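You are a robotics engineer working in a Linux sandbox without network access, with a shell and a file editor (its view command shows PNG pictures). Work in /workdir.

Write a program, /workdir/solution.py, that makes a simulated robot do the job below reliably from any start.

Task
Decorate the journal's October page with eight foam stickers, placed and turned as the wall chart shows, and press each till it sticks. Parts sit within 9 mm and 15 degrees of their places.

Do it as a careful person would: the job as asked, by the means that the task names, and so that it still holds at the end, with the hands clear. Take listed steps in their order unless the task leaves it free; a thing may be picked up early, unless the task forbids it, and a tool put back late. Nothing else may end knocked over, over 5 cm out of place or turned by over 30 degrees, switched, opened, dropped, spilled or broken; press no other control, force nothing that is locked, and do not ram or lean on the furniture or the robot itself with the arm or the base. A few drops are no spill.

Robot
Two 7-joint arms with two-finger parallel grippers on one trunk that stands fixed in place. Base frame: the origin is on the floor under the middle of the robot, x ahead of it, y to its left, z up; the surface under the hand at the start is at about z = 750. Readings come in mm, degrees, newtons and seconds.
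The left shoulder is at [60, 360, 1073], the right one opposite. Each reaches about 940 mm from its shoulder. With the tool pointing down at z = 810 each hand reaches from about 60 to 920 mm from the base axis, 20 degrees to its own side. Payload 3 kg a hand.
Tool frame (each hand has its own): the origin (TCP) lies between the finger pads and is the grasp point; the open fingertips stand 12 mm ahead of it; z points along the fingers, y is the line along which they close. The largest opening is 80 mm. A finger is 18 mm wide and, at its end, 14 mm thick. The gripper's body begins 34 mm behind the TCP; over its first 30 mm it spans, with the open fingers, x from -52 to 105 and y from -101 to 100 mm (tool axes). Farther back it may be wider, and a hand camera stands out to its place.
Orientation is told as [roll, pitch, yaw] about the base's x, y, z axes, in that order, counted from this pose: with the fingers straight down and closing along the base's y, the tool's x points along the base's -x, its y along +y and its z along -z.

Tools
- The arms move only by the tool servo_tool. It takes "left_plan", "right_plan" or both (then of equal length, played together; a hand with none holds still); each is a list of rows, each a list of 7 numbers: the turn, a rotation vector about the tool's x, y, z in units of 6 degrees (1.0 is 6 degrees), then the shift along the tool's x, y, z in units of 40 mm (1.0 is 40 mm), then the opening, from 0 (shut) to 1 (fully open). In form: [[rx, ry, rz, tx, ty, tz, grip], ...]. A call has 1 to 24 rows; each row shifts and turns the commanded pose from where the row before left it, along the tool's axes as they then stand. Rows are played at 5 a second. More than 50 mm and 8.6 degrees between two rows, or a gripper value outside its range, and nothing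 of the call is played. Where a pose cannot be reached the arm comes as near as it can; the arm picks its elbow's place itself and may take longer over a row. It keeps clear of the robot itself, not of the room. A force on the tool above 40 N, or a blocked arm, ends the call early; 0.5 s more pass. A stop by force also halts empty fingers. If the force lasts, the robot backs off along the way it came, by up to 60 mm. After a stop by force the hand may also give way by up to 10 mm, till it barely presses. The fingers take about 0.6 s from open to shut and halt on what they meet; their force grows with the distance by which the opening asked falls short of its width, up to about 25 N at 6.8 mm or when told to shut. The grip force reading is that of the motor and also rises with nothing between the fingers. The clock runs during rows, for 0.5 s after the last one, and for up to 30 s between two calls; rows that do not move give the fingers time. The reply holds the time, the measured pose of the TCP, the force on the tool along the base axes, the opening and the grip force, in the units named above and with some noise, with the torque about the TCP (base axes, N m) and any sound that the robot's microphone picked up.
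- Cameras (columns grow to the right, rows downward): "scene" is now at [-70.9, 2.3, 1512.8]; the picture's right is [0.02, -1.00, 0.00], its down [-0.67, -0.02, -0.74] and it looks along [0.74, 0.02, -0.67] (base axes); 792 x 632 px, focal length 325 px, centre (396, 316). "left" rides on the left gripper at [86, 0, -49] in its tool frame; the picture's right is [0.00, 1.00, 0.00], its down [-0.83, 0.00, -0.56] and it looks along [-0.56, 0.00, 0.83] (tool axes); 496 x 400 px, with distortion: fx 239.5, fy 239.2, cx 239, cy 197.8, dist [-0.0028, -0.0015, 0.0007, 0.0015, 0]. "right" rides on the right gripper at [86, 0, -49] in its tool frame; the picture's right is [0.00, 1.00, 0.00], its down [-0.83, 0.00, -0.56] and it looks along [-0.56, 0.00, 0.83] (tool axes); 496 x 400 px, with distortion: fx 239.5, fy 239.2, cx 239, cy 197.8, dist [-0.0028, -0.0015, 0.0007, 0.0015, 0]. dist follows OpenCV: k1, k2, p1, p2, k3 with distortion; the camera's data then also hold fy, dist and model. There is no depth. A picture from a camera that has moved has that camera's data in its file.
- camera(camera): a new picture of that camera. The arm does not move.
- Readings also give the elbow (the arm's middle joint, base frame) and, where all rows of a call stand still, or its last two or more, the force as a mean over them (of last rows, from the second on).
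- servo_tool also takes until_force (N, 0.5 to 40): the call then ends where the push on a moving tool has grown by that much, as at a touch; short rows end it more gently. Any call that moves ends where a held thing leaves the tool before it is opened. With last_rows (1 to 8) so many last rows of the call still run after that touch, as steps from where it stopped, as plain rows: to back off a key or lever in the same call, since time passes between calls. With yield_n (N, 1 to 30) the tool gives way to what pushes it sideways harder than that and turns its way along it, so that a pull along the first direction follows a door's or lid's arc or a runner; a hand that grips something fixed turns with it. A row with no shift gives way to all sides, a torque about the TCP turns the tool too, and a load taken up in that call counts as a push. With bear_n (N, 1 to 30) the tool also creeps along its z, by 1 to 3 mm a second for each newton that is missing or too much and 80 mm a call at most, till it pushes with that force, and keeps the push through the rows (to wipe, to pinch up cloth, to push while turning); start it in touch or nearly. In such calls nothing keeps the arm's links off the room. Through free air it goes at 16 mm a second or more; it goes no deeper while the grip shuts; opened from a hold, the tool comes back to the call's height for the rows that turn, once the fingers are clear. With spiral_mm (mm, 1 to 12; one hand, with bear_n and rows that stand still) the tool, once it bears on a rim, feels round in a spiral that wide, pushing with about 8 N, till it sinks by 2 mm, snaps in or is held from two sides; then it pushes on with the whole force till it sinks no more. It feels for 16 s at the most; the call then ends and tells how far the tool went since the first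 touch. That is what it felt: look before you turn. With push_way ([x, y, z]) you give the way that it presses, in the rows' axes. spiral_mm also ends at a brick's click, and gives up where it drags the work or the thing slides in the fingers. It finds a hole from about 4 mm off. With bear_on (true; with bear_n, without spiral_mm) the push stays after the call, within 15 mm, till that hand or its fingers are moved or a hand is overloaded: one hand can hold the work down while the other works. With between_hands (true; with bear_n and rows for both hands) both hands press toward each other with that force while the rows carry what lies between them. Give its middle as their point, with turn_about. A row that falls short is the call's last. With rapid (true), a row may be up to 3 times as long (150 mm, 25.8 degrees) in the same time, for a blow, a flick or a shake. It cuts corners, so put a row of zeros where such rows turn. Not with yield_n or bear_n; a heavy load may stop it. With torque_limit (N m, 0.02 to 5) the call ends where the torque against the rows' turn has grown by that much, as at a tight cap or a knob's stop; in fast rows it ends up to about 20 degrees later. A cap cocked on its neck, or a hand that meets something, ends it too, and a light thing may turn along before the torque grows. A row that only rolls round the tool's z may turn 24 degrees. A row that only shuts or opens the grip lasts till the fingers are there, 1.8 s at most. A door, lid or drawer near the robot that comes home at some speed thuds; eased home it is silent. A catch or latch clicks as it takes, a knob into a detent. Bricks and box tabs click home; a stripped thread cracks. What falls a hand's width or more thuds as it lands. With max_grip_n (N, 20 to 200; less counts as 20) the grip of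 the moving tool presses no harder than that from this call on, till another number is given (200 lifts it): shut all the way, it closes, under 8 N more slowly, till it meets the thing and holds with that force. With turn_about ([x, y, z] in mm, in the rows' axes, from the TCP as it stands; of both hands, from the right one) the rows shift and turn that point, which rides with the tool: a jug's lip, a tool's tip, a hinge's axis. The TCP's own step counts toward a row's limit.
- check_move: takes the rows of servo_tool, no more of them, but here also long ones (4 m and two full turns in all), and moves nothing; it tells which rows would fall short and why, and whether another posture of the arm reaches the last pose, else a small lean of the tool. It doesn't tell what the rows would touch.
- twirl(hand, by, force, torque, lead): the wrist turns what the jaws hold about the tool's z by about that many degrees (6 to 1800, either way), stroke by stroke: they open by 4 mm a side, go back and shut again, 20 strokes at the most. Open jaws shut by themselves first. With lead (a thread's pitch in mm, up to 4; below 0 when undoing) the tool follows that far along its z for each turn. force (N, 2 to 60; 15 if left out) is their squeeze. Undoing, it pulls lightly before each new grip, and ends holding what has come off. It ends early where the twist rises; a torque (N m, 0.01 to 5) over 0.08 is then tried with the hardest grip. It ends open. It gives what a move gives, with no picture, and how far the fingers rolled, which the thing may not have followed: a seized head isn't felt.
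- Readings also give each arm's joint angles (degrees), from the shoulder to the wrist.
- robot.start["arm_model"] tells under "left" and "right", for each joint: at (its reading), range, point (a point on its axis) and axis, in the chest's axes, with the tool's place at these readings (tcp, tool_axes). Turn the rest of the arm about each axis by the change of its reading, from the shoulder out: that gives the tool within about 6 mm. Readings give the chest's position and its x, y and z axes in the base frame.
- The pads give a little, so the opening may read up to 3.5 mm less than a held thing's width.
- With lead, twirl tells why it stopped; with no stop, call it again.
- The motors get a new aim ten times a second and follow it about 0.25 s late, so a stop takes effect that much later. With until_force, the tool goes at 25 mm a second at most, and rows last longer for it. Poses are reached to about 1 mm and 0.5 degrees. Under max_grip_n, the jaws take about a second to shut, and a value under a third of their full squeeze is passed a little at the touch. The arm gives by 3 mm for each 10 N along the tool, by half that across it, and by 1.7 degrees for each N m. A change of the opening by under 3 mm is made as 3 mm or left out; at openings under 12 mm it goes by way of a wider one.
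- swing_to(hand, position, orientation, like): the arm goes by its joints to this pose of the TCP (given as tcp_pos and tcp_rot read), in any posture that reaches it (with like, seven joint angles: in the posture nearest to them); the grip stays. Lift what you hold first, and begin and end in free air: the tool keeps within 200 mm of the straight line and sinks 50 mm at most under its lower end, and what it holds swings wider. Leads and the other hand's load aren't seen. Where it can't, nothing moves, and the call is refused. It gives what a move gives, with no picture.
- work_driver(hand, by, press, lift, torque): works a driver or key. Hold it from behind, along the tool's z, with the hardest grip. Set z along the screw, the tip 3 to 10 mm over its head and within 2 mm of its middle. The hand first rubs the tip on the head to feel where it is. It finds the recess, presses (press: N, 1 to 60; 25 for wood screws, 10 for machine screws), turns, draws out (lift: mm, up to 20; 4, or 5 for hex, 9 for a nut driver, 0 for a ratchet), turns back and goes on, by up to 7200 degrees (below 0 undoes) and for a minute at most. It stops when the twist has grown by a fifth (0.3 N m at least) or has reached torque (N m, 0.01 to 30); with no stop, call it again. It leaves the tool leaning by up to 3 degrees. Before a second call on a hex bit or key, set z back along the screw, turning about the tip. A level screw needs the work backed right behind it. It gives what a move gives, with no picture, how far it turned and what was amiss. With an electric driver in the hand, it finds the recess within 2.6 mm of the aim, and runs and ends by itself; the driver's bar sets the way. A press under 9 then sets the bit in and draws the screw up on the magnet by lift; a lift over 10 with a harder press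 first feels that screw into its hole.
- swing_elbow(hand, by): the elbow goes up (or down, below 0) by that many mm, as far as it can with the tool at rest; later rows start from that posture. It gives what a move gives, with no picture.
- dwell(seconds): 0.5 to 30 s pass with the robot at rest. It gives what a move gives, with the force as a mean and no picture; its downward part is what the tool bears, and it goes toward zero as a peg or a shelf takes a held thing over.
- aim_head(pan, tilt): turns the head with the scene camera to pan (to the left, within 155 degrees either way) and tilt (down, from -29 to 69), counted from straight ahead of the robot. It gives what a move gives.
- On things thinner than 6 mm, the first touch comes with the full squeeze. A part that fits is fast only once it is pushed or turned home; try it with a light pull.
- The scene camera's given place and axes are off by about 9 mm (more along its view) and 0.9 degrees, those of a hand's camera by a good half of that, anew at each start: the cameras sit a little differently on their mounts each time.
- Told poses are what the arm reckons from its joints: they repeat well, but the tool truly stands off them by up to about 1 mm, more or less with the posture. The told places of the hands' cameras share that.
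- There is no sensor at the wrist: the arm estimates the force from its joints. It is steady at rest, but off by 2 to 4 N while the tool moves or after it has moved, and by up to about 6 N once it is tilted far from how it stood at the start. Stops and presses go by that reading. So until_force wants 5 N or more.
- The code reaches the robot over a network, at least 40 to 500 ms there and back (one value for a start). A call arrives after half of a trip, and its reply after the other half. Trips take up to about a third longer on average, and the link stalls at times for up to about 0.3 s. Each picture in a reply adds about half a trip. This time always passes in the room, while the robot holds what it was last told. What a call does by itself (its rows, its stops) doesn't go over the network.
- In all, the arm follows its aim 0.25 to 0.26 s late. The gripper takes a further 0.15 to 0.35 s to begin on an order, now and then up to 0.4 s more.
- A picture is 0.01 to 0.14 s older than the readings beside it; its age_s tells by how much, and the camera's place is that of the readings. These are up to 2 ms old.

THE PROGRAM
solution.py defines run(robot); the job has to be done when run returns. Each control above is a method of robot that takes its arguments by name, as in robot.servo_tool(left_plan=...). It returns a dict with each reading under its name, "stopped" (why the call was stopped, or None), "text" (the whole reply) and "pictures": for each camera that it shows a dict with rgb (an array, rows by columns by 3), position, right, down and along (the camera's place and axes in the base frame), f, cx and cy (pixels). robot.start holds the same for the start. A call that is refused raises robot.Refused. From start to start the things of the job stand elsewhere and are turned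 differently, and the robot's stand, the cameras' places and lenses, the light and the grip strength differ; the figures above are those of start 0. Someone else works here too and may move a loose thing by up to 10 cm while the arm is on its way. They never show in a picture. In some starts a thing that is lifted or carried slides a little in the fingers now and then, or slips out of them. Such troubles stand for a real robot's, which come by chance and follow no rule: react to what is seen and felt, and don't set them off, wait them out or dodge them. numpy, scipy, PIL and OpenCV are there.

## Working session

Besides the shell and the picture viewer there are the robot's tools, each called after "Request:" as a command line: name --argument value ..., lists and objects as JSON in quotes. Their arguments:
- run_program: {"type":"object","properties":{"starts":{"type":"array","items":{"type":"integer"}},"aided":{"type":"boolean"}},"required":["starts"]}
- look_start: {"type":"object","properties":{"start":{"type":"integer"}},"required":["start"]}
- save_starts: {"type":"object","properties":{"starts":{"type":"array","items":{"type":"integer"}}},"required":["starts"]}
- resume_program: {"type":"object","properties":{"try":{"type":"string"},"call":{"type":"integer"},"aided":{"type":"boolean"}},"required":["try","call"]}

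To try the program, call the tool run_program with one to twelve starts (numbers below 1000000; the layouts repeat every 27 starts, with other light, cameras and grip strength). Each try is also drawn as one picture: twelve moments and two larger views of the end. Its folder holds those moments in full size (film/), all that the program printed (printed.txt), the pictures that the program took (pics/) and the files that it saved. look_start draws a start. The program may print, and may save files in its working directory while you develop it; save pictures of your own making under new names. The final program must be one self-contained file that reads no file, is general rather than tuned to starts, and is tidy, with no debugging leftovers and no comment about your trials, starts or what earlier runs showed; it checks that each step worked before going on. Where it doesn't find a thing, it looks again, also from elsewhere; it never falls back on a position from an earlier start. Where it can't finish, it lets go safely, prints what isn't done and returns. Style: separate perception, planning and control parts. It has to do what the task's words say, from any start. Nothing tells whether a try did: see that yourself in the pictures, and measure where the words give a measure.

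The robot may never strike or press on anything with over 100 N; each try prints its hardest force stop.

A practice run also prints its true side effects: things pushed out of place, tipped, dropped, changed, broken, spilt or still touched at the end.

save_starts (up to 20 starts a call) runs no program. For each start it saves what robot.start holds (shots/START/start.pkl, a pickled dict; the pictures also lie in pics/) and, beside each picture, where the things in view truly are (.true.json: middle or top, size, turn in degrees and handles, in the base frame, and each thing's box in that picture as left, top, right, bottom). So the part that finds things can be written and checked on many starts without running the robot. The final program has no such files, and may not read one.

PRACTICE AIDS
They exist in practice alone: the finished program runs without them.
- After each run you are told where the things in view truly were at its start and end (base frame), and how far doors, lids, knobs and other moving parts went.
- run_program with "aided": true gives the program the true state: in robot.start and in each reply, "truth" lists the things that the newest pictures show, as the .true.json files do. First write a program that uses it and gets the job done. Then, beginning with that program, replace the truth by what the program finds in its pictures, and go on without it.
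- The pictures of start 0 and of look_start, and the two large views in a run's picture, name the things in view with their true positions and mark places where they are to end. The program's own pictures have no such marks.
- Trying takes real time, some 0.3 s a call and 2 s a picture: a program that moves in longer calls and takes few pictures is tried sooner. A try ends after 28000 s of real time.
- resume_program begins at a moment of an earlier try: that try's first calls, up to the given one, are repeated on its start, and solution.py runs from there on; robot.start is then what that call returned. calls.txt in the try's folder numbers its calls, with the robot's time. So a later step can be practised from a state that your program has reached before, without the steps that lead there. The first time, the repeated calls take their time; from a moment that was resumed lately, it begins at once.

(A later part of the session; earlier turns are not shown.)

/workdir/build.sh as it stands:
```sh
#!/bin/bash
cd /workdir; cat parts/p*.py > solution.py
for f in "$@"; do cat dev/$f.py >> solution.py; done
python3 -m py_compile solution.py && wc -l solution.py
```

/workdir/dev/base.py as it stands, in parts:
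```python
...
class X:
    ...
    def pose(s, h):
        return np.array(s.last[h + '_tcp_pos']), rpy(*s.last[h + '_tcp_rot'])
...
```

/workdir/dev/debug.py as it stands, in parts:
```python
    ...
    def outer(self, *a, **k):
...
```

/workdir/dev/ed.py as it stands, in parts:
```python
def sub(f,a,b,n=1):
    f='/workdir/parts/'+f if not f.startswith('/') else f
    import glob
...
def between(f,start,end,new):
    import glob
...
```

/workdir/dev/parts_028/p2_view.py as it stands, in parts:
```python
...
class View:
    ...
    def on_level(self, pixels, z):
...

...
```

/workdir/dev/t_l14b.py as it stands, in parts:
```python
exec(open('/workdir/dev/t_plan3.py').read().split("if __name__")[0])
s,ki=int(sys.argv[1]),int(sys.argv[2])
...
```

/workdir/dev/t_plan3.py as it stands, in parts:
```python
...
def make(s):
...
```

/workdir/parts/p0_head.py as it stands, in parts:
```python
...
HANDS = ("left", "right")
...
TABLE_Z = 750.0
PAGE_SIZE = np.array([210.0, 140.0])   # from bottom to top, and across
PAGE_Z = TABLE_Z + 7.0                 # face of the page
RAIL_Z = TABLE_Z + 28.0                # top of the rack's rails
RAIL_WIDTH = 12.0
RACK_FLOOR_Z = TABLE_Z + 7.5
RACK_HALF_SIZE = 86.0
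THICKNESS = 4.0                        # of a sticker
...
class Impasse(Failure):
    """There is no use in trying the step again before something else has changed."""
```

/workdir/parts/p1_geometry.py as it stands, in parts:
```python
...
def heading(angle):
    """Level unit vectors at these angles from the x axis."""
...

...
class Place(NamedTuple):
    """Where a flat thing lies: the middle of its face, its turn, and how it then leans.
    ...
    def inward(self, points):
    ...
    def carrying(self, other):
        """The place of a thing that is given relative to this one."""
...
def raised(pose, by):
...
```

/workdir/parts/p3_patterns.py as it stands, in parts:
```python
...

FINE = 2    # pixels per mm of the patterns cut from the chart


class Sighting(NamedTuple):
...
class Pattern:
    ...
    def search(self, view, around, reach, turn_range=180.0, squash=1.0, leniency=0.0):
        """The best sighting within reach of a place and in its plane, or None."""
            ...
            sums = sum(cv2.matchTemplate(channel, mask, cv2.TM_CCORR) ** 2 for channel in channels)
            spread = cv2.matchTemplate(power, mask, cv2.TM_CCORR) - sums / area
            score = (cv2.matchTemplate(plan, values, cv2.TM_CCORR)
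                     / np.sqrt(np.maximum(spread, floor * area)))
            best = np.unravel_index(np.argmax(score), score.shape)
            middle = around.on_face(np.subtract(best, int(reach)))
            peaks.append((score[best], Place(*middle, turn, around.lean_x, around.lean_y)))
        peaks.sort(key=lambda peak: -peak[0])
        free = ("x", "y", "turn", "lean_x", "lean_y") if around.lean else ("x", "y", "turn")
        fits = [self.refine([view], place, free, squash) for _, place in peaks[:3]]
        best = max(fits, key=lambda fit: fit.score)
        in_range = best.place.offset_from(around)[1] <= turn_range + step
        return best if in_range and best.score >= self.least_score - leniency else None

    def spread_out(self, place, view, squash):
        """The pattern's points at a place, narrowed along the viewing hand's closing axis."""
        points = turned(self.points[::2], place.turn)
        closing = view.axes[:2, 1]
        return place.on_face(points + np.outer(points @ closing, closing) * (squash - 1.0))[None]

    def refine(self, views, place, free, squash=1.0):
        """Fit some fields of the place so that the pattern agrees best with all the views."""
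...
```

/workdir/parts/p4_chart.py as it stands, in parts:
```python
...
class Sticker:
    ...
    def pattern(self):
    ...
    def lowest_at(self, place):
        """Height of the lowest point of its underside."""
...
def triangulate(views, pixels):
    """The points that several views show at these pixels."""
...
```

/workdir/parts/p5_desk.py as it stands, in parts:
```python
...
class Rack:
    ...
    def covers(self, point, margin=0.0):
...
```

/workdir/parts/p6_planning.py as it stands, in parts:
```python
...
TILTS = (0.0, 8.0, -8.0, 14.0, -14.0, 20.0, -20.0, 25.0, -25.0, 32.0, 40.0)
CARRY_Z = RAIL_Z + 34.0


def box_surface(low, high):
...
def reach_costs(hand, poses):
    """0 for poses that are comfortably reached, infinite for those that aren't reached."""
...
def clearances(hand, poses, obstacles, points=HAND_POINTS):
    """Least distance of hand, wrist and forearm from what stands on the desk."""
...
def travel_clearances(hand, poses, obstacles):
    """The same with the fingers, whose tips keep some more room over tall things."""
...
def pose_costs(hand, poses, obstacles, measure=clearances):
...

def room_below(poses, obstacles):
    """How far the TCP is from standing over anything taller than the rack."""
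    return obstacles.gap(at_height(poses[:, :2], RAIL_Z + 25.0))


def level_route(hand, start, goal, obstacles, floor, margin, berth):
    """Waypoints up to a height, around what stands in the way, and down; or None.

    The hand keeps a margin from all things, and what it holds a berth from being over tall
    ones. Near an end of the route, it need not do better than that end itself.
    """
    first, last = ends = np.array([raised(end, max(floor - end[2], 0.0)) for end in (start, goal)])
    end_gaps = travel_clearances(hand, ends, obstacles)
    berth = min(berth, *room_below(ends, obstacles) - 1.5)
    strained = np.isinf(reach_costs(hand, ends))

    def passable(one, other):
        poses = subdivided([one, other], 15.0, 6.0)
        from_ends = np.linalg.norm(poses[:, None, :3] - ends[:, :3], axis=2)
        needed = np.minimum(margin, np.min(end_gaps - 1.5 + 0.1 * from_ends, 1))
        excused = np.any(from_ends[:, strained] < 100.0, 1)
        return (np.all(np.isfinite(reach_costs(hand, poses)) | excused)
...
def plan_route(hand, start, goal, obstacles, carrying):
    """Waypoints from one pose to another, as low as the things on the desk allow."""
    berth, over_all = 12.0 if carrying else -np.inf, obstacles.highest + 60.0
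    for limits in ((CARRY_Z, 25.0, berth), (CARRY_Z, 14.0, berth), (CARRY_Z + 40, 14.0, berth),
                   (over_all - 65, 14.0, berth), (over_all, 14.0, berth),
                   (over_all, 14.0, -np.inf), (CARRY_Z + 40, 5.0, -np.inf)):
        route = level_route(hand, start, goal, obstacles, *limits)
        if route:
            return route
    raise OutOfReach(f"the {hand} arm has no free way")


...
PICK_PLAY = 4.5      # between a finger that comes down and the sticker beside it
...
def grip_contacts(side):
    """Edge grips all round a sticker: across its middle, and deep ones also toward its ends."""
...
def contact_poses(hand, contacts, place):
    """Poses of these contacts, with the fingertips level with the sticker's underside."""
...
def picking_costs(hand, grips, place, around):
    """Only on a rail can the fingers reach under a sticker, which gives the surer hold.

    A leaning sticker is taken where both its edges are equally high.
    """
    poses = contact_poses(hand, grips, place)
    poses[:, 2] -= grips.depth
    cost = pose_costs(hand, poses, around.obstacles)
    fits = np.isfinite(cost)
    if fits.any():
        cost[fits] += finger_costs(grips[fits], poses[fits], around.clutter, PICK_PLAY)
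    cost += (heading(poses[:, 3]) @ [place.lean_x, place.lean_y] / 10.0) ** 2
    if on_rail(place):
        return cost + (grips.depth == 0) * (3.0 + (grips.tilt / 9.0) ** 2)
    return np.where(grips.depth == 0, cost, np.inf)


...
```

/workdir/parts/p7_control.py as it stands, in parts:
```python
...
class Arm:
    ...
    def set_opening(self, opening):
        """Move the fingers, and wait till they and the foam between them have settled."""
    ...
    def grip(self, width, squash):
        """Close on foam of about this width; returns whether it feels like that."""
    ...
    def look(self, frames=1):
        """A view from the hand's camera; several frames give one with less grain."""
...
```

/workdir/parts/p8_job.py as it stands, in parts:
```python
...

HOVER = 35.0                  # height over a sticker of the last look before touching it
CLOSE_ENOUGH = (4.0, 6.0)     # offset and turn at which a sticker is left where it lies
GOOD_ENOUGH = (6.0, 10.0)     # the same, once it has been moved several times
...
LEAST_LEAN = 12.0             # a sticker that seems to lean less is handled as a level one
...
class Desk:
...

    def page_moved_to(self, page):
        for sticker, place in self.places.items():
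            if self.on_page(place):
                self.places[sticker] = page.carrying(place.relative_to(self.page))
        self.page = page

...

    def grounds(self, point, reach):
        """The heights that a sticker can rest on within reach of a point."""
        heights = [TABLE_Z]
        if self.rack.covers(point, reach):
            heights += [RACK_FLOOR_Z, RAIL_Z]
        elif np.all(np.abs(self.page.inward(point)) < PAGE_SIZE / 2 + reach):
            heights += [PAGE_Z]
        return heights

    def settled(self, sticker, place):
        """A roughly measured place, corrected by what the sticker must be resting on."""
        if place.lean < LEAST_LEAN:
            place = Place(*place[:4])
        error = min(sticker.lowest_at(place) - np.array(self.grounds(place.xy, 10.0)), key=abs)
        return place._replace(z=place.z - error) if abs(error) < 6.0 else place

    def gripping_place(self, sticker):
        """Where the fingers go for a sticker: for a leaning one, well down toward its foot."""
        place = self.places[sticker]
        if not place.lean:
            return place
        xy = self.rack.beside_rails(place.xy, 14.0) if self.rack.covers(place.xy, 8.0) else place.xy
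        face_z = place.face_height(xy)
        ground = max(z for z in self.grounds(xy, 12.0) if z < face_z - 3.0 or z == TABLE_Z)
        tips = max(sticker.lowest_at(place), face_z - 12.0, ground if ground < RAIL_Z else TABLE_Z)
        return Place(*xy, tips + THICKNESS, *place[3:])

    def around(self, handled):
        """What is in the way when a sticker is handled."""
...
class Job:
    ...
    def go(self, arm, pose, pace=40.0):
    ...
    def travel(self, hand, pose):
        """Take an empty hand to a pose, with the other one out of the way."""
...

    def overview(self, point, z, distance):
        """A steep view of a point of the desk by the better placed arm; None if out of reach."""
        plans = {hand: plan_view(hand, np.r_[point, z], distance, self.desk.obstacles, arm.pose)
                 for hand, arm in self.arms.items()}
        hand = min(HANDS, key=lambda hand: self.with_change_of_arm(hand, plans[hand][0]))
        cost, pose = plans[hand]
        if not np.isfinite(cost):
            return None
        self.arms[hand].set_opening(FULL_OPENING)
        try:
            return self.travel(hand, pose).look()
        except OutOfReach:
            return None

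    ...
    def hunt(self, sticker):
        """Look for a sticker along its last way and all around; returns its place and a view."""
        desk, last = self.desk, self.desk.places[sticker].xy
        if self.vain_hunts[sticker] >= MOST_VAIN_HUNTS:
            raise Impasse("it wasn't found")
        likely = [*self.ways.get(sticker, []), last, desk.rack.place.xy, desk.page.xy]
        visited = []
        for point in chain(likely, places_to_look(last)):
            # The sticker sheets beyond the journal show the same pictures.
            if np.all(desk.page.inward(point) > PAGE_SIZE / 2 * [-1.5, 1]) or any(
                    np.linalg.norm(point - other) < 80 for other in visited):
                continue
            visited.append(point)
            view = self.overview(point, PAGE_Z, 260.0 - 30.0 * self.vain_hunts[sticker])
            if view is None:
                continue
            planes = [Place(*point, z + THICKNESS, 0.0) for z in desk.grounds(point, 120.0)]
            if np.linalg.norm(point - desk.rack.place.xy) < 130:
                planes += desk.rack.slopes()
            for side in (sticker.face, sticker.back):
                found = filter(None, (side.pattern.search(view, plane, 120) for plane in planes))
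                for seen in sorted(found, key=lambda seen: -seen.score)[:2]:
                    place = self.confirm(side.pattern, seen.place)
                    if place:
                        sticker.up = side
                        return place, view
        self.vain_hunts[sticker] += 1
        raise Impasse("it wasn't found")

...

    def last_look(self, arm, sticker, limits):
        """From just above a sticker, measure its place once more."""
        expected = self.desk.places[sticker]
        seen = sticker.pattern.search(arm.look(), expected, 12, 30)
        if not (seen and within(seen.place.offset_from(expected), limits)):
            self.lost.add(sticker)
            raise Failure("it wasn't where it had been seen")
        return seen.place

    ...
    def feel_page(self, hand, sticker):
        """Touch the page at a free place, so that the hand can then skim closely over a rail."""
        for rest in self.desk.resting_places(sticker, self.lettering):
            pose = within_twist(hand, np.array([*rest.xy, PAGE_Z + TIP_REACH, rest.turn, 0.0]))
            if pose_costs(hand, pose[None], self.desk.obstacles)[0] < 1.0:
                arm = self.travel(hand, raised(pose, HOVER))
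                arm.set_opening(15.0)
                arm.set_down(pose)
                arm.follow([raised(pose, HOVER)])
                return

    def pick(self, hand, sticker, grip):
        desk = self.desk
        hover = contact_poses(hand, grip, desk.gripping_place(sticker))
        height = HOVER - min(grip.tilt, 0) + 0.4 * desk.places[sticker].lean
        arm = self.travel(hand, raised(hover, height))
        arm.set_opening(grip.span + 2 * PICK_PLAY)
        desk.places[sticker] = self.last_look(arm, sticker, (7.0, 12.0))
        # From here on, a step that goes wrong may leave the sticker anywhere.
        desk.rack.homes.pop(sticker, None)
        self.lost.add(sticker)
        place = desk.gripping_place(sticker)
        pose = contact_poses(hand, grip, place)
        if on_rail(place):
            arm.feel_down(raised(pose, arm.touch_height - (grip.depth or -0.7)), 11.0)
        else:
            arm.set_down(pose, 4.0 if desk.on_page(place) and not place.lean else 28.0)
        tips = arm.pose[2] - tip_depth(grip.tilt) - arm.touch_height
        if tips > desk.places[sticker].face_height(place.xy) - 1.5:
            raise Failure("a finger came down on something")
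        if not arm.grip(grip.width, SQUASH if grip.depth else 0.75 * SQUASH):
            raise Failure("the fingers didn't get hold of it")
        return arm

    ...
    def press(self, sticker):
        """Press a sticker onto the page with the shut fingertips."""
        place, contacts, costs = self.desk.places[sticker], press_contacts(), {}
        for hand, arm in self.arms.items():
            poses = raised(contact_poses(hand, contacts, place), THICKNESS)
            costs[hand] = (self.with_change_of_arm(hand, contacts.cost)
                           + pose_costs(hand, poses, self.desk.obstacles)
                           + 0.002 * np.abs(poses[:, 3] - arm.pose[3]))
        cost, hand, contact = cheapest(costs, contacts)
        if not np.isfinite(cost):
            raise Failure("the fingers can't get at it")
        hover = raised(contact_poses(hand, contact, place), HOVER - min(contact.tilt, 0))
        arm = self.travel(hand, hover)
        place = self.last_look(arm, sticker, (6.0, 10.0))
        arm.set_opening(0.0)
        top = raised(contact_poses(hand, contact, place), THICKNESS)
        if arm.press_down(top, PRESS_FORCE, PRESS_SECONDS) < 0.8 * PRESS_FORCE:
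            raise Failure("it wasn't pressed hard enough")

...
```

```bash
cd /workdir && sed -n 80,157p parts/p2_view.py; sed -n 150,192p parts/p4_chart.py; cat dev/ed.py dev/mkconf.py dev/t_conf3.py dev/t_plan3.py
```

```text
    @cached_property
    def colour(self):
        """Red against green, yellow against blue, and brightness."""
        mix = np.float32([[1.0, -1.0, 0.0], [0.5, 0.5, -1.0], [0.2, 0.2, 0.2]])
        return self.logs @ mix.T

    @cached_property
    def tint(self):
        """Colour without brightness, which the edges of shadows hardly change."""
        return self.colour[..., :2].copy()

    @cached_property
    def relief(self):
        """Near 1 on the paler side of any edge, however faint, and near -1 on the other."""
        return edge_sides(self.logs.min(2), 0.7, 1.6, 0.01)

    @cached_property
    def ink(self):
        """How much darker than their surroundings thin strokes are."""
        ink = cv2.morphologyEx(self.logs[..., :2].mean(2), cv2.MORPH_BLACKHAT, disc(11))
        return cv2.GaussianBlur(ink, (0, 0), 0.7)


def first_edge(profile):
    """Where a profile that starts on a light ground first drops, to a fraction of a pixel."""
    drops = np.maximum(-np.diff(np.log(profile + 10.0)), 0.0)
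    peak = int(np.argmax(drops > 0.4 * drops.max()))
    while peak + 1 < len(drops) and drops[peak + 1] > drops[peak]:
        peak += 1
    around = np.arange(max(peak - 2, 0), min(peak + 2, len(drops)))
    return np.average(around + 0.5, weights=np.maximum(-np.diff(profile)[around], 1e-6))


def pad_marks(view, side):
    """Column of a black pad's innermost bump and row of its front edge, or None.

    The fingers must be open and seen against something evenly light.
    """
    grey = cv2.GaussianBlur(view.rgb.mean(2), (0, 0), 0.6)
    middle = view.pixels(view.from_tool(np.array([0.0, side * (view.opening / 2 + 3), 2.0])))
    left, top = np.maximum(np.round(middle - 55).astype(int), 0)
    window = grey[top:top + 110, left:left + 110]
    black, light = np.percentile(window, [4, 70])
    dark = (window < black + 0.3 * (light - black)).astype(np.uint8)
    count, labels, stats, _ = cv2.connectedComponentsWithStats(
        cv2.morphologyEx(dark, cv2.MORPH_OPEN, disc(7)))
    if light < 2 * black or count < 2:
        return None
    rows, columns = np.nonzero(labels == 1 + np.argmax(stats[1:, cv2.CC_STAT_AREA]))
    rows, columns = rows + top, columns + left
    if not 1000 < len(rows) < 5000:
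        return None
    front, start = rows.min(), side * (np.min(side * columns) - 12)
    across = grey[front + 14:front + 30, start + side * np.arange(20)]
    bump = np.sort([first_edge(profile) for profile in across])[2:8].mean()
    front_column = int(np.median(columns[rows <= front + 2]))
    along = grey[front - 8:front + 6, front_column - 4:front_column + 5].mean(1)
    ground = np.r_[across[:, :4].ravel(), along[:3]]
    if np.ptp(ground) > 0.2 * ground.mean():
        return None
    return start + side * bump, front - 8 + first_edge(along)


PAD_BUMP = np.array([-6.0, -2.1, 4.0])     # tool axes; y counts from the half opening
PAD_FRONT = np.array([9.0, 5.0, 9.3])


def measure_mount(view, marks):
    """How the camera truly sits on the hand, from where it sees the two pads; or None."""
    def misfit(mount):
        trial, errors = view.with_mount(mount), []
        for side, seen in marks.items():
            points = (np.array([PAD_BUMP, PAD_FRONT]) + [0, view.opening / 2, 0]) * [1, side, 1]
            errors.extend(np.diag(trial.pixels(view.from_tool(points))) - seen)
        return errors

    mount = least_squares(misfit, np.zeros(4)).x
    return mount if np.linalg.norm(mount[:3]) < 16 and abs(mount[3]) < 3 else None

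def blank_back(shape, face):
    """The back of the same sticker: only its mirrored shape shows, paler than its surroundings."""
    mirrored = shape[:, ::-1]
    middle = np.argwhere(mirrored).mean(0)
    foam = cv2.dilate(np.uint8(mirrored), disc(2 * BORDER * FINE))
    foam = np.float32(cv2.GaussianBlur(np.float32(foam), (0, 0), 0.7 * FINE) > 0.5)
    sheet = edge_sides(foam, 0.8 * FINE, 2.0 * FINE, 0.1)
    mask = cv2.dilate(foam, disc(4 * FINE)) > 0
    return Side(Pattern("relief", sheet, mask, middle, least_score=0.58),
                face.outline[::-1] * [1, -1])


def read_chart(view, corners):
    """The stickers, in reading order, and the page's lettering; None if they don't show well."""
    colour, ink = flattened(view.colour, corners), flattened(view.ink, corners)
    page_middle = (np.array(ink.shape) - 1) / 2
    printed = printed_area(colour, ink)
    joined = cv2.morphologyEx(printed.astype(np.uint8), cv2.MORPH_CLOSE, disc(2.5 * FINE))
    shapes, count = ndimage.label(joined, np.ones((3, 3)))
    lettering, found = np.zeros(ink.shape, np.uint8), []
    for shape in (shapes == label for label in range(1, count + 1)):
        if ndimage.distance_transform_edt(shape).max() > 5 * FINE:
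            found.append(ndimage.binary_fill_holes(shape))
        elif shape.sum() > 15 * FINE ** 2:
            lettering |= shape
    if len(found) != STICKER_COUNT or not lettering.any():
        return None
    stickers = []
    strokes = faint_strokes(flattened(view.logs.mean(2), corners), printed) & (lettering == 0)
    for shape in found:
        near = cv2.dilate(shape.astype(np.uint8), disc(8 * FINE)) > 0
        shape |= printed & near & (lettering == 0)
        face = printed_face(colour, shape, strokes)
        goal = Place(*(face.pattern.middle - page_middle) / FINE, THICKNESS, 0.0)
        down, across = PAGE_SIZE / 2 - goal.xy
        stickers.append(Sticker(
            f"the sticker for {across:.0f} mm from the page's left and {down:.0f} mm from its top",
            goal, face, blank_back(shape, face), up=face))
    stickers.sort(key=lambda sticker: -sticker.goal.x - 0.3 * sticker.goal.y)
    beside_stickers = cv2.dilate(np.uint8(np.any(found, 0)), disc(8 * FINE)) > 0
    mask = (cv2.dilate(lettering, disc(7 * FINE)) > 0) & ~beside_stickers
    return stickers, Pattern("ink", ink, mask, page_middle, least_score=0.6)
def sub(f,a,b,n=1):
    f='/workdir/parts/'+f if not f.startswith('/') else f
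    import glob
    f=glob.glob(f+'*')[0]
    s=open(f).read(); assert s.count(a)>=1,(f,a); assert n==0 or s.count(a)==1,(f,a,'many'); open(f,'w').write(s.replace(a,b))
def between(f,start,end,new):
    import glob
    f=glob.glob('/workdir/parts/'+f+'*')[0]
    s=open(f).read(); i=s.index(start); j=s.index(end,i) if end else len(s); open(f,'w').write(s[:i]+new+s[j:])
exec(open('/workdir/dev/lib.py').read())
import re
out=[]
for d in sorted(glob.glob('/workdir/runs/%s_*'%sys.argv[1])):
    L=run_looks(d); calls=sorted(L); last={}
    for l in open(d+'/log.txt'):
        if m:=re.search(r' hunt (.*)',l): name=m[1].strip() if '!!' not in l else name
        if m:=re.search(r'c(\d+) +confirm (\w+) \((.*?)\) -> (.*)',l):
            c=int(m[1]); 
            if c not in L: continue
            c0=calls[calls.index(c)-1]
            if c-c0>3: continue
            place=[float(x) for x in m[3].replace('lean','').split()]
            n='foam %s sticker'%name; t=L[c][3].get(n) or L[c0][3].get(n)
            out.append(dict(d=d,name=name,layer=m[2],place=place,ok=not m[4].startswith('None'),calls=(c0,c),truth=t))
pickle.dump(out,open('/tmp/conf%s.pkl'%sys.argv[1],'wb'))
from collections import Counter
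C=Counter()
for o in out:
    t=o['truth']; near=bool(t) and np.linalg.norm(np.array(t[0][:2])-o['place'][:2])<15 and (t[2]>90)==(o['layer']=='relief')
    o['near']=near; kind='-' if not near else ('flat' if min(t[2],180-t[2])<10 else 'lean')+('%d'%round(t[0][2],-1) if min(t[2],180-t[2])<10 else '')
    C[o['layer'],kind,o['ok']]+=1
pickle.dump(out,open('/tmp/conf%s.pkl'%sys.argv[1],'wb'))
for k in sorted(C): print(k,C[k])
import pickle,numpy as np
R=pickle.load(open('/tmp/conf2.pkl','rb'))
def s(f): return '%.2f/%2.0f/z%.0f'%(f[1],np.hypot(*f[0][4:]),f[0][2])
for layer in ('relief','tint'):
    print(layer,'false:',sorted([round(max(f[1] if 748<f[0][2]<818 else 0 for f in r),2) for o,*r in R if o['layer']==layer and not o['near']])[::-1])
    flat=[(o,*r) for o,*r in R if o['layer']==layer and o['near'] and min(o['truth'][2],180-o['truth'][2])<8]
    print(' flat level score',sorted(round(A[1],2) for o,A,A2,B in flat))
    print(' flat gain',sorted((round(max(A2[1],B[1])-A[1],3),round(np.hypot(*max(A2,B,key=lambda f:f[1])[0][4:]))) for o,A,A2,B in flat)[::-1][:12])
    print(' flat z err',np.round(np.percentile([A[0][2]-o['truth'][0][2]-2 for o,A,A2,B in flat],[0,10,50,90,100]),1))
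    for o,A,A2,B in R:
        if o['layer']==layer and o['near'] and min(o['truth'][2],180-o['truth'][2])>=8: print('  ',o['d'][-4:],o['name'][:6],o['truth'][2],o['truth'][0][2],s(A),s(A2),s(B))
exec(open('/workdir/dev/lib.py').read())
import time, json
M,(st,lett)=run_chart('/workdir/runs/024_start1011')
P0=np.load('view/pts0.npy'); P0=P0[(P0[:,2]>773)&(P0[:,0]<760)&((P0[:,1]>20)|(P0[:,1]<-200))]
DT=[-10,0,20,0,0,-20,0,20]
def layout(s):
    T={}
    for f in glob.glob(f'shots/{s}/pics/*.true.json'):
        for t in json.load(open(f))['things']: T[t['name']]=t
    for n,ref in (('pink highlighter cap',(675,135)),('grey fineliner cap',(704,147)),('thermal printer',(642,-280)),('magenta gel pen cap',(658,103)),('black fineliner cap',(669,79))):
        if n in T: d=np.array(T[n]['centre'][:2])-ref; break
    S=[T.get('foam %s sticker'%n) for n in NAMES]
    return d,S
REL=np.array([(68,0),(-60,56),(0,56),(68,56),(-60,0),(-60,-56),(0,0),(0,-56.)])
def make(s):
    d,S=layout(s); j=[i for i,t in enumerate(S) if t]
    if not j: return None
    j=j[0]; yaw=S[j]['yaw']+90; c=np.array(S[j]['centre'][:2])-turned(REL[j],yaw)
    rack=at_height(c+turned(grid(np.arange(-75,85,1.5),np.arange(-80,80,1.5)).reshape(-1,2),yaw),783.)
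    D=Desk(Obstacles(np.r_[P0+np.r_[d,0],rack]),Place(605+d[0],230+d[1],757.,0))
    D.places={k:Place(*(c+turned(r-(turned(k.outline,dt).min(0)+turned(k.outline,dt).max(0))/2,yaw)),782.,yaw+dt) for k,r,dt in zip(st,REL,DT)}; D.rack=Rack(D.places)
    J=Job.__new__(Job); J.desk=D; J.stickers=st; J.lettering=lett; J.working=None; J.penalties=defaultdict(float)
    return J,d,c,yaw
if __name__=='__main__':
  for s in map(int,sys.argv[1:]) if len(sys.argv)>1 else range(27):
    m=make(s)
    if not m: print(s,'no truth'); continue
    J,d,c,yaw=m; D=J.desk; txt='%2d dy%4.0f rack %.0f,%.0f '%(s,d[1],*c); t0=time.time()
    for k,n in zip(st,NAMES):
        txt+='| '+n[:2]+n[4]+' '
        for i in range(4):
            try: ch,rest=J.plan_move(k,np.inf)
            except Failure as e: txt+='FAIL '; break
            J.working=ch.hand; g=ch.contact
            txt+='%s%.0f/%.0f/%.0f%s:%.0f '%(ch.hand[0].upper(),g.yaw%180,g.tilt,g.depth,'@%.0f'%a if abs(a:=heading(g.yaw%180)@[g.x,g.y])>7 else '',ch.cost)
            D.places[k]=rest or D.page.carrying(k.goal)
            if not rest: break
    print(txt,flush=True)
```

```bash
cd /workdir && cp -r parts dev/parts_029 && (timeout 560 python3 dev/t_plan3.py 0 3 5 8 11 14 17 20 23 26 > /tmp/plan_before.txt 2>&1; cat /tmp/plan_before.txt | cut -c1-260)
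```

```text
 0 dy   0 rack 781,-86 | icc R66/-14/5@-11:4 L96/0/0:1 | dot L72/0/5:3 | icl R54/-8/5:1 L114/-25/0:6 | mar R0/25/2@-12:6 | stw L84/-14/5:1 | cua R114/0/5:-0 L108/0/0:2 | chs R132/0/0:4 | cho R72/0/5:1 
 3 dy-100 rack 813,-170 | icc R60/-20/8@-7:6 L96/0/0:1 | dot R72/0/5:3 L114/0/0:1 | icl R54/-8/5:1 L114/-25/0:6 | mar R0/25/2@-12:6 | stw R84/0/5:-0 | cua R108/0/2:1 | chs R132/0/0:3 | cho R72/0/5:1 
 5 dy-100 rack 750,-172 | icc R96/-8/5:-0 L96/0/0:1 | dot R72/0/5:3 L114/0/0:1 | icl R60/0/5:1 L114/-25/0:6 | mar R72/-8/5:1 R0/-8/0:0 | stw R84/0/5:-0 | cua R108/0/2:1 | chs R132/0/0:3 | cho R72/0/5:1 
 8 dy  50 rack 745,-52 | icc R96/-14/5:2 L96/0/0:1 | dot L120/0/0:4 | icl L78/0/5:0 L114/-25/0:6 | mar R72/-20/8:4 L0/-8/0:1 | stw L84/0/5:-0 | cua L108/0/2:1 | chs L132/-8/0:5 | cho R72/0/5:2 
11 dy -50 rack 763,-125 | icc R96/-14/5:1 L96/0/0:1 | dot L72/0/5:3 L114/0/0:0 | icl R60/0/5:1 L114/-25/0:7 | mar R72/-20/8:3 R0/-8/0:0 | stw R84/-8/5:0 | cua R108/0/2:1 | chs R132/0/0:3 | cho R72/0/5:1 
14 dy 100 rack 783,13 | icc L12/40/2@9:18 L96/0/0:0 | dot L66/0/5:4 | icl L54/0/5:0 L114/-25/0:5 | mar L0/20/2@-11:6 L0/-8/0:0 | stw L84/0/5:-0 | cua L108/0/2:1 | chs L132/-8/0:5 | cho R66/-25/8@-8:5 
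17 dy-100 rack 756,-182 | icc R96/-8/5:-0 L96/0/0:1 | dot R72/0/5:3 L114/0/0:1 | icl R60/0/5:1 L114/-25/0:6 | mar R72/-8/5:1 R0/-8/0:0 | stw R84/0/5:-0 | cua R108/0/2:1 | chs R132/0/0:3 | cho R72/0/5:1 
20 dy   0 rack 785,-80 | icc R12/25/5@13:10 L96/0/0:1 | dot L114/0/0:3 | icl R60/-8/5:1 L114/-25/0:6 | mar R0/20/2@-11:9 | stw L84/-14/5:1 | cua R114/0/5:-0 L108/0/0:2 | chs R132/0/0:4 | cho R72/0/5:1 
23 dy   0 rack 751,-108 | icc R96/-14/5:1 L96/0/0:1 | dot L66/0/5:3 | icl L60/-20/8:7 | mar R72/-14/5:2 R0/-8/0:0 | stw L84/-8/5:1 | cua R114/0/5:-0 L108/0/0:2 | chs R132/0/0:4 | cho R72/0/5:1 
26 dy   0 rack 769,-79 | icc R66/-14/5@-11:3 L96/0/0:1 | dot L66/0/5:3 L114/0/0:0 | icl R60/-8/5:1 L114/-25/0:6 | mar R0/-20/2@-11:8 | stw L84/-8/5:1 | cua R114/0/5:-0 L108/0/0:2 | chs R132/0/0:4 | cho R72/0/5:1 
```

```bash
cd /workdir && cat dev/debug.py | head -120; cat dev/t_conf2.py
```

```text
# ---- development logging ----
import json, pickle, time, traceback
_LOG = open('log.txt', 'w')
_S = {'t': 0.0, 'truth': {}, 'fresh': {}, 'n': 0, 'depth': 0, 'job': None, 'calls': 0}
_NAMES = ['ice cream', 'donut', 'ice lolly', 'macaron', 'strawberry', 'cupcake', 'cheesecake', 'chocolate cake']
np.set_printoptions(linewidth=200, suppress=True, precision=1)
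def _log(*a):
    print('%6.1f c%-4d' % (_S['t'], _S['calls']), '  ' * _S['depth'], *a, file=_LOG, flush=True)
def _name(k):
    j = _S['job']
    return _NAMES[j.stickers.index(k)] if j and k in j.stickers else '?'
def _fmt(v):
    if isinstance(v, Sticker): return _name(v)
    if isinstance(v, Place): return '(%.1f %.1f %.1f %.1f' % tuple(v[:4]) + (' lean %.0f %.0f)' % v[4:] if v.lean else ')')
    if isinstance(v, Arm): return v.hand
    if isinstance(v, np.record): return '<x%.1f y%.1f yaw%.0f t%.0f d%.1f o%.1f w%.1f c%.1f>' % tuple(v)
    if isinstance(v, np.recarray): return 'contacts'
    if isinstance(v, np.ndarray): return str(v) if v.size < 7 else 'arr'
    if isinstance(v, (float, np.floating)): return '%.2f' % v
    if isinstance(v, (tuple, list)): return '[' + ' '.join(map(_fmt, v[:8])) + ']'
    if isinstance(v, Pattern): return v.layer
    if isinstance(v, (View, Obstacles)): return type(v).__name__
    if isinstance(v, dict): return 'dict'
    return str(v)
def _trace(cls, name, enter=True, after=None):
    inner = getattr(cls, name)
    def outer(self, *a, **k):
        if enter: _log(name, *map(_fmt, a)); _S['depth'] += 1
        try:
            r = inner(self, *a, **k)
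        except Exception as e:
            _log('!!', name, type(e).__name__, e); raise
        finally:
            if enter: _S['depth'] -= 1
        if after: _log(' ' + name, *([] if enter else map(_fmt, a)), '->', _fmt(r), after(self, r, *a))
        return r
    setattr(cls, name, outer)
def _true(k, place):
    t = _S['fresh'].get('foam %s sticker' % _name(k))
    if not t: return ''
    if k.up is k.back or t['tilt'] > 90: return 'TRUE back %s yaw %s tilt %s' % (t['centre'], t['yaw'], t['tilt'])
    p = _tplace(k, t); a = _S['job'].arms[_S['job'].working]
    return 'TRUE %s tilt %s err(hand axes) %s %.0f' % (_fmt(p), t['tilt'], turned(place.xy - p.xy, -a.pose[3]), wrapped(place.turn - p.turn))
_DT = [-10, 0, 20, 0, 0, -20, 0, 20]
def _tplace(k, t):
    dt = _DT[_S['job'].stickers.index(k)]; o = turned(k.face.outline, dt)
    return Place(*(t['centre'][:2] - turned((o.min(0) + o.max(0)) / 2, t['yaw'] + 90)), t['centre'][2] + 2, wrapped(t['yaw'] + 90 + dt))
def _armstate(a): return '%s pose %s F %s open %.1f asked %.1f sq %.1f elbow %s' % (a.hand, a.pose, a.force, a.opening, a.asked_opening, a.squeeze, np.int32(a.joints)) + ' z%.0f' % a.elbow[2]
for _n in ('prepare', 'bring_to_goal', 'fasten', 'inspect', 'transfer', 'pick', 'lay', 'press', 'let_go', 'withdraw', 'hunt', 'topple', 'feel_page'): _trace(Job, _n)
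_trace(Job, 'calibrate', False, lambda s, r, a: '%s bias %s' % (np.round(a.mount, 2), a.biases[-1]))
_trace(Job, 'locate', False, lambda s, r, k: 'off %s %s' % (_fmt(s.offset(k)), _true(k, r)))
_trace(Job, 'stickers_around', False, lambda s, r, p: len(r))
_trace(Job, 'confirm', False, lambda s, r, k, p: '')
_trace(Job, 'last_look', False, lambda s, r, a, k, l: _true(k, r))
_trace(Job, 'grip_as_held', False, lambda s, r, a, k, g: _true(k, hand_place(a.pose)))
_trace(Job, 'note_rack', False, lambda s, r, *a: '%s rails %s' % (_fmt(s.desk.rack.place), s.desk.rack.rails))
_trace(Job, 'note_page', False, lambda s, r, *a: '%s %s %s' % (s.working, _fmt(s.desk.page), [(t['centre'], t['yaw']) for n, t in _S['fresh'].items() if n == 'bullet journal']))
for _n in ('grip', 'press_down', 'feel_down', 'swing_home', 'let_go_moving'): _trace(Arm, _n, False, lambda s, r, *a: _armstate(s))
_note, _look, _play, _init, _plan = Arm.note, Arm.look, Arm.play, Job.__init__, plan_transfer
def _n2(self, reply):
    _S['t'] = reply.get('t', _S['t']); _S['truth'].update({t['name']: t for t in reply.get('truth') or []}); _note(self, reply)
Arm.note = _n2
def _p2(self, steps, **o):
    _S['calls'] += -(-len(steps) // 24)
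    r = _play(self, steps, **o)
    if r and 'as was asked' not in r: _log('STOP', r[:70], _armstate(self))
    return r
Arm.play = _p2
def _l2(self, frames=1):
    _S['calls'] += frames
    robot = self.robot
    class Tap:
        def camera(_, **k):
            r = robot.camera(**k); _S['fresh'] = {t['name']: t for t in r.get('truth') or []}; return r
    self.robot = Tap()
    try: v = _look(self, frames)
    finally: self.robot = robot
    print(json.dumps([_S['calls'], self.hand, self.opening, {n: [t['centre'], t['yaw'], t['tilt']] for n, t in _S['fresh'].items() if n.startswith('foam')}]), file=_TRUTH, flush=True)
    print(self.hand, self.biases[-1].round(2).tolist(), self.pose.round(0).tolist(), file=_BIAS, flush=True)
    return v
_BIAS = open('bias.txt', 'w'); _TRUTH = open('truth.txt', 'w')
Arm.look = _l2
_rise = Arm.raise_elbow
def _r2(self):
    z = self.elbow[2]; _S['calls'] += int(z < SHOULDER[self.hand][2] + 100)
    try: _rise(self)
    finally: _log('raise_elbow %.0f' % z, _armstate(self))
Arm.raise_elbow = _r2
def _i2(self, robot):
    _init(self, robot); _S['job'] = self
Job.__init__ = _i2
def plan_transfer(*a):
    r = _plan(*a); _log('plan', _fmt(r)); return r
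exec(open('/workdir/dev/lib.py').read())
out=pickle.load(open('/tmp/conf029.pkl','rb'))
@lru_cache(None)
def ctx(d): return run_looks(d),run_mounts(d),run_stickers(d)[0]
def fit(pat,V,start,free):
    found=[pat.search(v,start,30,30,leniency=0.25) for v in V]
    if not all(found): return Sighting(start,0.)
    px=[[v.pixels(np.array(s.place[:3]))] for v,s in zip(V,found)]
    best=max(found,key=lambda s:s.score)
    return pat.refine(V,Place(*triangulate(V,px)[0],*best.place[3:]),free)
seen=Counter(); R=[]
for o in out:
    t=o['truth']
    if o['d'][-4:] in('1112','1116'): continue
    key=(o['d'],o['name'],o['near'],str(np.round(np.array(o['place'][:2])/8)),len(o['place']))
    seen[key]+=1
    if seen[key]>1: continue
    L,M,st=ctx(o['d']); k=st[NAMES.index(o['name'])]; V=[look_view(L,c,M) for c in o['calls']]; place=Place(*o['place'])
    pat=k.back.pattern if o['layer']=='relief' else k.face.pattern
    A=fit(pat,V,Place(*place[:4]),Place._fields[:4]); A2=pat.refine(V,A.place,Place._fields)
    B=fit(pat,V,place,Place._fields) if place.lean else A2
    R.append((o,A,A2,B))
pickle.dump([(o,*[(tuple(s.place),s.score) for s in r]) for o,*r in R],open('/tmp/conf2.pkl','wb'))
```

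```bash
cd /workdir && cat > /tmp/e1.py <<'EOF'
exec(open('/workdir/dev/ed.py').read())
sub('p0',"RACK_FLOOR_Z = TABLE_Z + 7.5","RACK_FLOOR_Z = TABLE_Z + 10.0")
# clearance on the way down
sub('p6','''def room_below(poses, obstacles):''','''def hover_height(tilt):
    """Height over a contact of the last look before it; more where the camera hangs low."""
    return HOVER - np.minimum(tilt, 0.0)


def approach_costs(hand, poses, obstacles):
    """The cost of coming down to poses from their hovering height."""
    cost = pose_costs(hand, poses, obstacles)
    for share in (0.55, 1.1):
        fits = np.isfinite(cost)
        above = poses[fits] + np.outer(share * hover_height(poses[fits, 4]), [0, 0, 1, 0, 0])
        cost[fits] = np.maximum(cost[fits], pose_costs(hand, above, obstacles))
    return cost


def room_below(poses, obstacles):''')
sub('p6','''CARRY_Z = RAIL_Z + 34.0
''','''CARRY_Z = RAIL_Z + 34.0
HOVER = 35.0
''')
sub('p8','''HOVER = 35.0                  # height over a sticker of the last look before touching it
''','')
sub('p6','''    poses[:, 2] -= grips.depth
    cost = pose_costs(hand, poses, around.obstacles)''','''    poses[:, 2] -= grips.depth
    cost = approach_costs(hand, poses, around.obstacles)''')
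sub('p6','''    poses = contact_poses(hand, grips, place)
    cost = pose_costs(hand, poses, around.obstacles)
    fits = np.isfinite(cost)
    if fits.any():
        cost[fits] += release_costs''','''    poses = contact_poses(hand, grips, place)
    cost = approach_costs(hand, poses, around.obstacles)
    fits = np.isfinite(cost)
    if fits.any():
        cost[fits] += release_costs''')
sub('p6','''    end_gaps = travel_clearances(hand, ends, obstacles)
''','''    for end, top in zip((start, goal), ends):
        gaps = clearances(hand, np.linspace(end, top, 8), obstacles)
        if gaps.min() < min(gaps[0] - 1.5, margin):
            return None
    end_gaps = travel_clearances(hand, ends, obstacles)
''')
sub('p6','''(over_all, 14.0, -np.inf), (CARRY_Z + 40, 5.0, -np.inf)):''','''(CARRY_Z + 40, 5.0, berth), (CARRY_Z, 5.0, berth),
                   (over_all, 5.0, -np.inf), (CARRY_Z, 2.0, -np.inf)):''')
sub('p8','''                           + pose_costs(hand, poses, self.desk.obstacles)''','''                           + approach_costs(hand, poses, self.desk.obstacles)''')
sub('p8','''raised(contact_poses(hand, contact, place), HOVER - min(contact.tilt, 0))''','''raised(contact_poses(hand, contact, place), hover_height(contact.tilt))''')
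sub('p8','''            if pose_costs(hand, pose[None], self.desk.obstacles)[0] < 1.0:''','''            if approach_costs(hand, pose[None], self.desk.obstacles)[0] < 1.0:''')
sub('p8','''        hover = contact_poses(hand, grip, desk.gripping_place(sticker))
        height = HOVER - min(grip.tilt, 0) + 0.4 * desk.places[sticker].lean
        arm = self.travel(hand, raised(hover, height))
        arm.set_opening(grip.span + 2 * PICK_PLAY)
        desk.places[sticker] = self.last_look(arm, sticker, (7.0, 12.0))
''','''        pose = contact_poses(hand, grip, desk.gripping_place(sticker))
        arm = self.travel(hand, raised(pose, max(hover_height(grip.tilt), CARRY_Z - pose[2])))
        arm.set_opening(grip.span + 2 * PICK_PLAY)
        if desk.in_plain_view(desk.places[sticker]):
            desk.places[sticker] = self.last_look(arm, sticker, (7.0, 12.0))
''')
sub('p8','''    def page_moved_to(self, page):''','''    def in_plain_view(self, place):
        """Whether a sticker at this place lies level, with no rail to hide it."""
        return not place.lean and (place.z > RAIL_Z or not self.rack.covers(place.xy))

    def page_moved_to(self, page):''')
between('p8','    def grounds(self, point, reach):','    def gripping_place(','''    def grounds(self, point, reach):
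        """The heights that a sticker can rest on within reach of a point."""
        beyond_page = np.max(np.abs(self.page.inward(point)) - PAGE_SIZE / 2)
        heights = [] if beyond_page < -reach or self.rack.covers(point, -reach) else [TABLE_Z]
        if beyond_page < reach:
            heights += [PAGE_Z]
        if self.rack.covers(point, reach):
            heights += [RACK_FLOOR_Z, RAIL_Z]
        return heights

    def settled(self, sticker, place):
        """A roughly measured place, corrected by what the sticker must be resting on."""
        if place.lean < LEAST_LEAN:
            place = Place(*place[:4])
        error = min(sticker.lowest_at(place) - np.array(self.grounds(place.xy, 15.0)), key=abs)
        return place._replace(z=place.z - error) if abs(error) < 3.0 + place.lean / 10 else place

''')
sub('p8','''        ground = max(z for z in self.grounds(xy, 12.0) if z < face_z - 3.0 or z == TABLE_Z)
        tips = max(sticker.lowest_at(place), face_z - 12.0, ground if ground < RAIL_Z else TABLE_Z)
''','''        under = [z for z in self.grounds(xy, 12.0) if z < min(face_z, RAIL_Z)]
        tips = max(sticker.lowest_at(place), face_z - 12.0, *under)
''')
between('p8','''                found = filter(None, (side.pattern.search(view, plane, 120)''','''    def last_look(''','''                for rough in side.pattern.likely_places(view, planes, 120):
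                    place = self.confirm(side.pattern, rough)
                    if place:
                        sticker.up = side
                        return place, view
        self.vain_hunts[sticker] += 1
        raise Impasse("it wasn't found")

    def confirm(self, pattern, rough):
        """A sticker's place, height and lean from two near views, or None if it isn't there."""
        first = self.overview(rough.xy, np.clip(rough.z, TABLE_Z, RAIL_Z), 180.0, frames=2)
        if not (first and pattern.search(first, rough, 30, 30, leniency=0.1)):
            return None
        arm = self.arms[self.working]
        poses = arm.pose + np.outer([40.0, -40.0], np.r_[heading(arm.pose[3] + 90.0), 0, 0, 0])
        self.go(arm, poses[pose_costs(arm.hand, poses, self.desk.obstacles).argmin()])
        faces = np.add(self.desk.grounds(rough.xy, 30.0), THICKNESS)
        return pattern.place_in_space([first, arm.look(frames=2)], rough, faces)

''')
sub('p8','''    def overview(self, point, z, distance):''','''    def overview(self, point, z, distance, frames=1):''')
sub('p8','''            return self.travel(hand, pose).look()''','''            return self.travel(hand, pose).look(frames)''')
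sub('p8','''260.0 - 30.0 * self.vain_hunts[sticker])''','''260.0 - 30.0 * self.vain_hunts[sticker], frames=2)''')
sub('p3','''    def spread_out(self, place, view, squash):''','''    def likely_places(self, view, planes, reach):
        """The best level and the best leaning matches in some planes, the likeliest first."""
        found = sorted(filter(None, (self.search(view, plane, reach) for plane in planes)),
                       key=lambda seen: -seen.score + 0.05 * bool(seen.place.lean))
        level = [seen for seen in found if not seen.place.lean]
        return [seen.place for seen in found if seen in found[:2] + level[:1]]

    def place_in_space(self, views, rough, levels):
        """The place near a rough one that all views agree upon, or None.

        It is a level place at one of some heights, unless another one fits clearly better.
        """
        found = [self.search(view, rough, 30, 30, leniency=0.1) for view in views]
        if not all(found):
            return None
        pixels = [[view.pixels(np.array(seen.place[:3]))] for view, seen in zip(views, found)]
        start = Place(*triangulate(views, pixels)[0], *found[0].place[3:])
        starts = [Place(*views[0].on_level(pixels[0], z)[0], z, start.turn) for z in levels]
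        level = max((self.refine(views, place, IN_PLANE) for place in starts),
                    key=lambda seen: seen.score)
        free = self.refine(views, start, Place._fields)
        place, score = free if 1.0 - free.score < 0.7 * (1.0 - level.score) - 0.01 else level
        return place if TABLE_Z < place.z < RAIL_Z + 40 and score > self.sure_score else None

    def spread_out(self, place, view, squash):''')
sub('p3','''        free = ("x", "y", "turn", "lean_x", "lean_y") if around.lean else ("x", "y", "turn")
''','''        free = (*IN_PLANE, "lean_x", "lean_y") if around.lean else IN_PLANE
''')
sub('p3','''FINE = 2    # pixels per mm of the patterns cut from the chart
''','''FINE = 2    # pixels per mm of the patterns cut from the chart
IN_PLANE = ("x", "y", "turn")
''')
sub('p4','least_score=0.58','least_score=0.51')
EOF
python3 /tmp/e1.py && ./build.sh debug e18 && grep -n "least_score=" parts/*.py && grep -n "def triangulate" parts/*.py && (timeout 560 python3 dev/t_plan3.py 0 3 5 8 11 14 17 20 23 26 > /tmp/plan_after.txt 2>&1; cat /tmp/plan_after.txt | cut -c1-260)
```

```text
2271 solution.py
parts/p4_chart.py:147:    return Side(Pattern("tint", colour[..., :2].copy(), mask, middle, least_score=0.75),
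parts/p4_chart.py:159:    return Side(Pattern("relief", sheet, mask, middle, least_score=0.51),
parts/p4_chart.py:192:    return stickers, Pattern("ink", ink, mask, page_middle, least_score=0.6)
parts/p4_chart.py:78:def triangulate(views, pixels):
 0 dy   0 rack 781,-86 | icc R66/-14/5@-11:4 L96/0/0:1 | dot L72/0/5:3 | icl R156/-25/8@11:114 | mar R0/25/2@-12:7 | stw L84/-14/5:1 | cua R114/0/5:-0 L108/0/0:2 | chs R132/0/0:4 | cho R72/0/5:1 
 3 dy-100 rack 813,-170 | icc R60/-20/8@-7:6 L96/0/0:1 | dot R72/0/5:3 L114/-8/0:1 | icl R150/-25/8@8:100 | mar R0/32/2@-13:5 | stw R84/0/5:-0 | cua R108/0/2:1 | chs R132/0/0:3 | cho R72/0/5:1 
 5 dy-100 rack 750,-172 | icc R96/-8/5:-0 L96/0/0:1 | dot R72/0/5:3 L114/-8/0:1 | icl FAIL | mar R72/-8/5:1 R0/-8/0:0 | stw R84/0/5:-0 | cua R108/0/2:1 | chs R132/0/0:3 | cho R72/0/5:1 
 8 dy  50 rack 745,-52 | icc R96/-14/5:2 L96/0/0:1 | dot L72/0/5:3 L114/-8/0:1 | icl FAIL | mar R72/-20/8:4 L0/-8/0:1 | stw L84/0/5:-0 | cua L108/0/2:1 | chs L132/-8/0:5 | cho R72/0/5:2 
11 dy -50 rack 763,-125 | icc R96/-14/5:1 L96/0/0:1 | dot L72/0/5:3 L114/-8/0:1 | icl FAIL | mar R72/-20/8:3 R0/-8/0:0 | stw R84/-8/5:0 | cua R108/0/2:1 | chs R132/0/0:3 | cho R72/0/5:1 
14 dy 100 rack 783,13 | icc L12/40/2@9:18 L96/0/0:0 | dot L72/0/5:3 L114/-8/0:1 | icl FAIL | mar L0/20/2@-11:6 L0/-8/0:0 | stw L84/0/5:-0 | cua L108/0/2:1 | chs L132/-8/0:5 | cho R66/-25/8@-8:5 
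17 dy-100 rack 756,-182 | icc R96/-8/5:-0 L96/0/0:1 | dot R72/0/5:3 L114/-8/0:1 | icl FAIL | mar R72/-8/5:1 R0/-8/0:0 | stw R84/0/5:-0 | cua R108/0/2:1 | chs R132/0/0:3 | cho R72/0/5:1 
20 dy   0 rack 785,-80 | icc R12/25/5@13:10 L96/0/0:1 | dot L120/0/0:4 | icl FAIL | mar R0/-20/2@-11:9 | stw L84/-14/5:1 | cua R114/0/5:-0 L108/0/0:2 | chs R132/0/0:4 | cho R72/0/5:1 
23 dy   0 rack 751,-108 | icc R96/-14/5:1 L96/0/0:1 | dot L66/0/5:4 | icl L126/-25/8:88 | mar R72/-14/5:2 R0/-8/0:0 | stw L84/-8/5:1 | cua R114/0/5:-0 L108/0/0:2 | chs R132/0/0:4 | cho R72/0/5:1 
26 dy   0 rack 769,-79 | icc R66/-14/5@-11:3 L96/0/0:1 | dot L66/0/5:3 L114/-8/0:1 | icl FAIL | mar R0/-20/2@-11:8 | stw L84/-8/5:1 | cua R114/0/5:-0 L108/0/0:2 | chs R132/0/0:4 | cho R72/0/5:1 
```

```bash
cd /workdir && cat > dev/t_lolly2.py <<'EOF'
import sys; sys.argv=sys.argv[:1]
src=open('/workdir/dev/t_plan3.py').read(); exec(src[:src.index("if __name__")])
J,d,c,yaw=make(5); D=J.desk; k=st[2]; g=grip_contacts(k.face)
goal=D.page.carrying(k.goal)
for hand in HANDS:
    P=contact_poses(hand,g,goal); ok=(g.depth==0)&np.isfinite(reach_costs(hand,P))
    G=np.array([clearances(hand,raised(P[ok],h),D.obstacles) for h in (0,15,25,40,60)]).T
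    order=np.argsort(-G[:,0]+2*g[ok].cost)[:12]
    for i in order: print(hand,'%.0f %.0f c%.1f'%(g[ok][i].yaw,g[ok][i].tilt,g[ok][i].cost),np.round(G[i],1))
EOF
python3 dev/t_lolly2.py
```

```text
left 294 -25 c4.2 [9.9 8.9 6.4 5.6 2. ]
left 300 -25 c3.5 [ 6.9  6.9  3.6  3.5 -2. ]
left 294 -20 c3.4 [ 5.2  4.4  1.5  0.7 -2. ]
left 300 -20 c2.5 [ 2.9  1.6 -0.3 -1.2 -2. ]
left 300 0 c0.3 [-2. -2. -2. -2. -2.]
left 54 0 c0.3 [-2. -2. -2. -2. -2.]
left 234 0 c0.3 [-2. -2. -2. -2. -2.]
left 222 0 c0.4 [-2. -2. -2. -2. -2.]
left 42 0 c0.4 [-2. -2. -2. -2. -2.]
left 228 0 c0.4 [-2. -2. -2. -2. -2.]
left 48 0 c0.4 [-2. -2. -2. -2. -2.]
left 216 0 c0.4 [-2. -2. -2. -2. -2.]
right 294 -25 c4.2 [9.9 8.9 6.4 5.6 2. ]
right 300 -25 c3.5 [ 6.9  6.9  3.6  3.5 -2. ]
right 294 -20 c3.4 [ 5.2  4.4  1.5  0.7 -2. ]
right 300 -20 c2.5 [ 2.9  1.6 -0.3 -1.2 -2. ]
right 300 0 c0.3 [-2. -2. -2. -2. -2.]
right 120 0 c0.3 [-2. -2. -2. -2. -2.]
right 54 0 c0.3 [-2. -2. -2. -2. -2.]
right 222 0 c0.4 [-2. -2. -2. -2. -2.]
right 42 0 c0.4 [-2. -2. -2. -2. -2.]
right 228 0 c0.4 [-2. -2. -2. -2. -2.]
right 48 0 c0.4 [-2. -2. -2. -2. -2.]
right 216 0 c0.4 [-2. -2. -2. -2. -2.]
```

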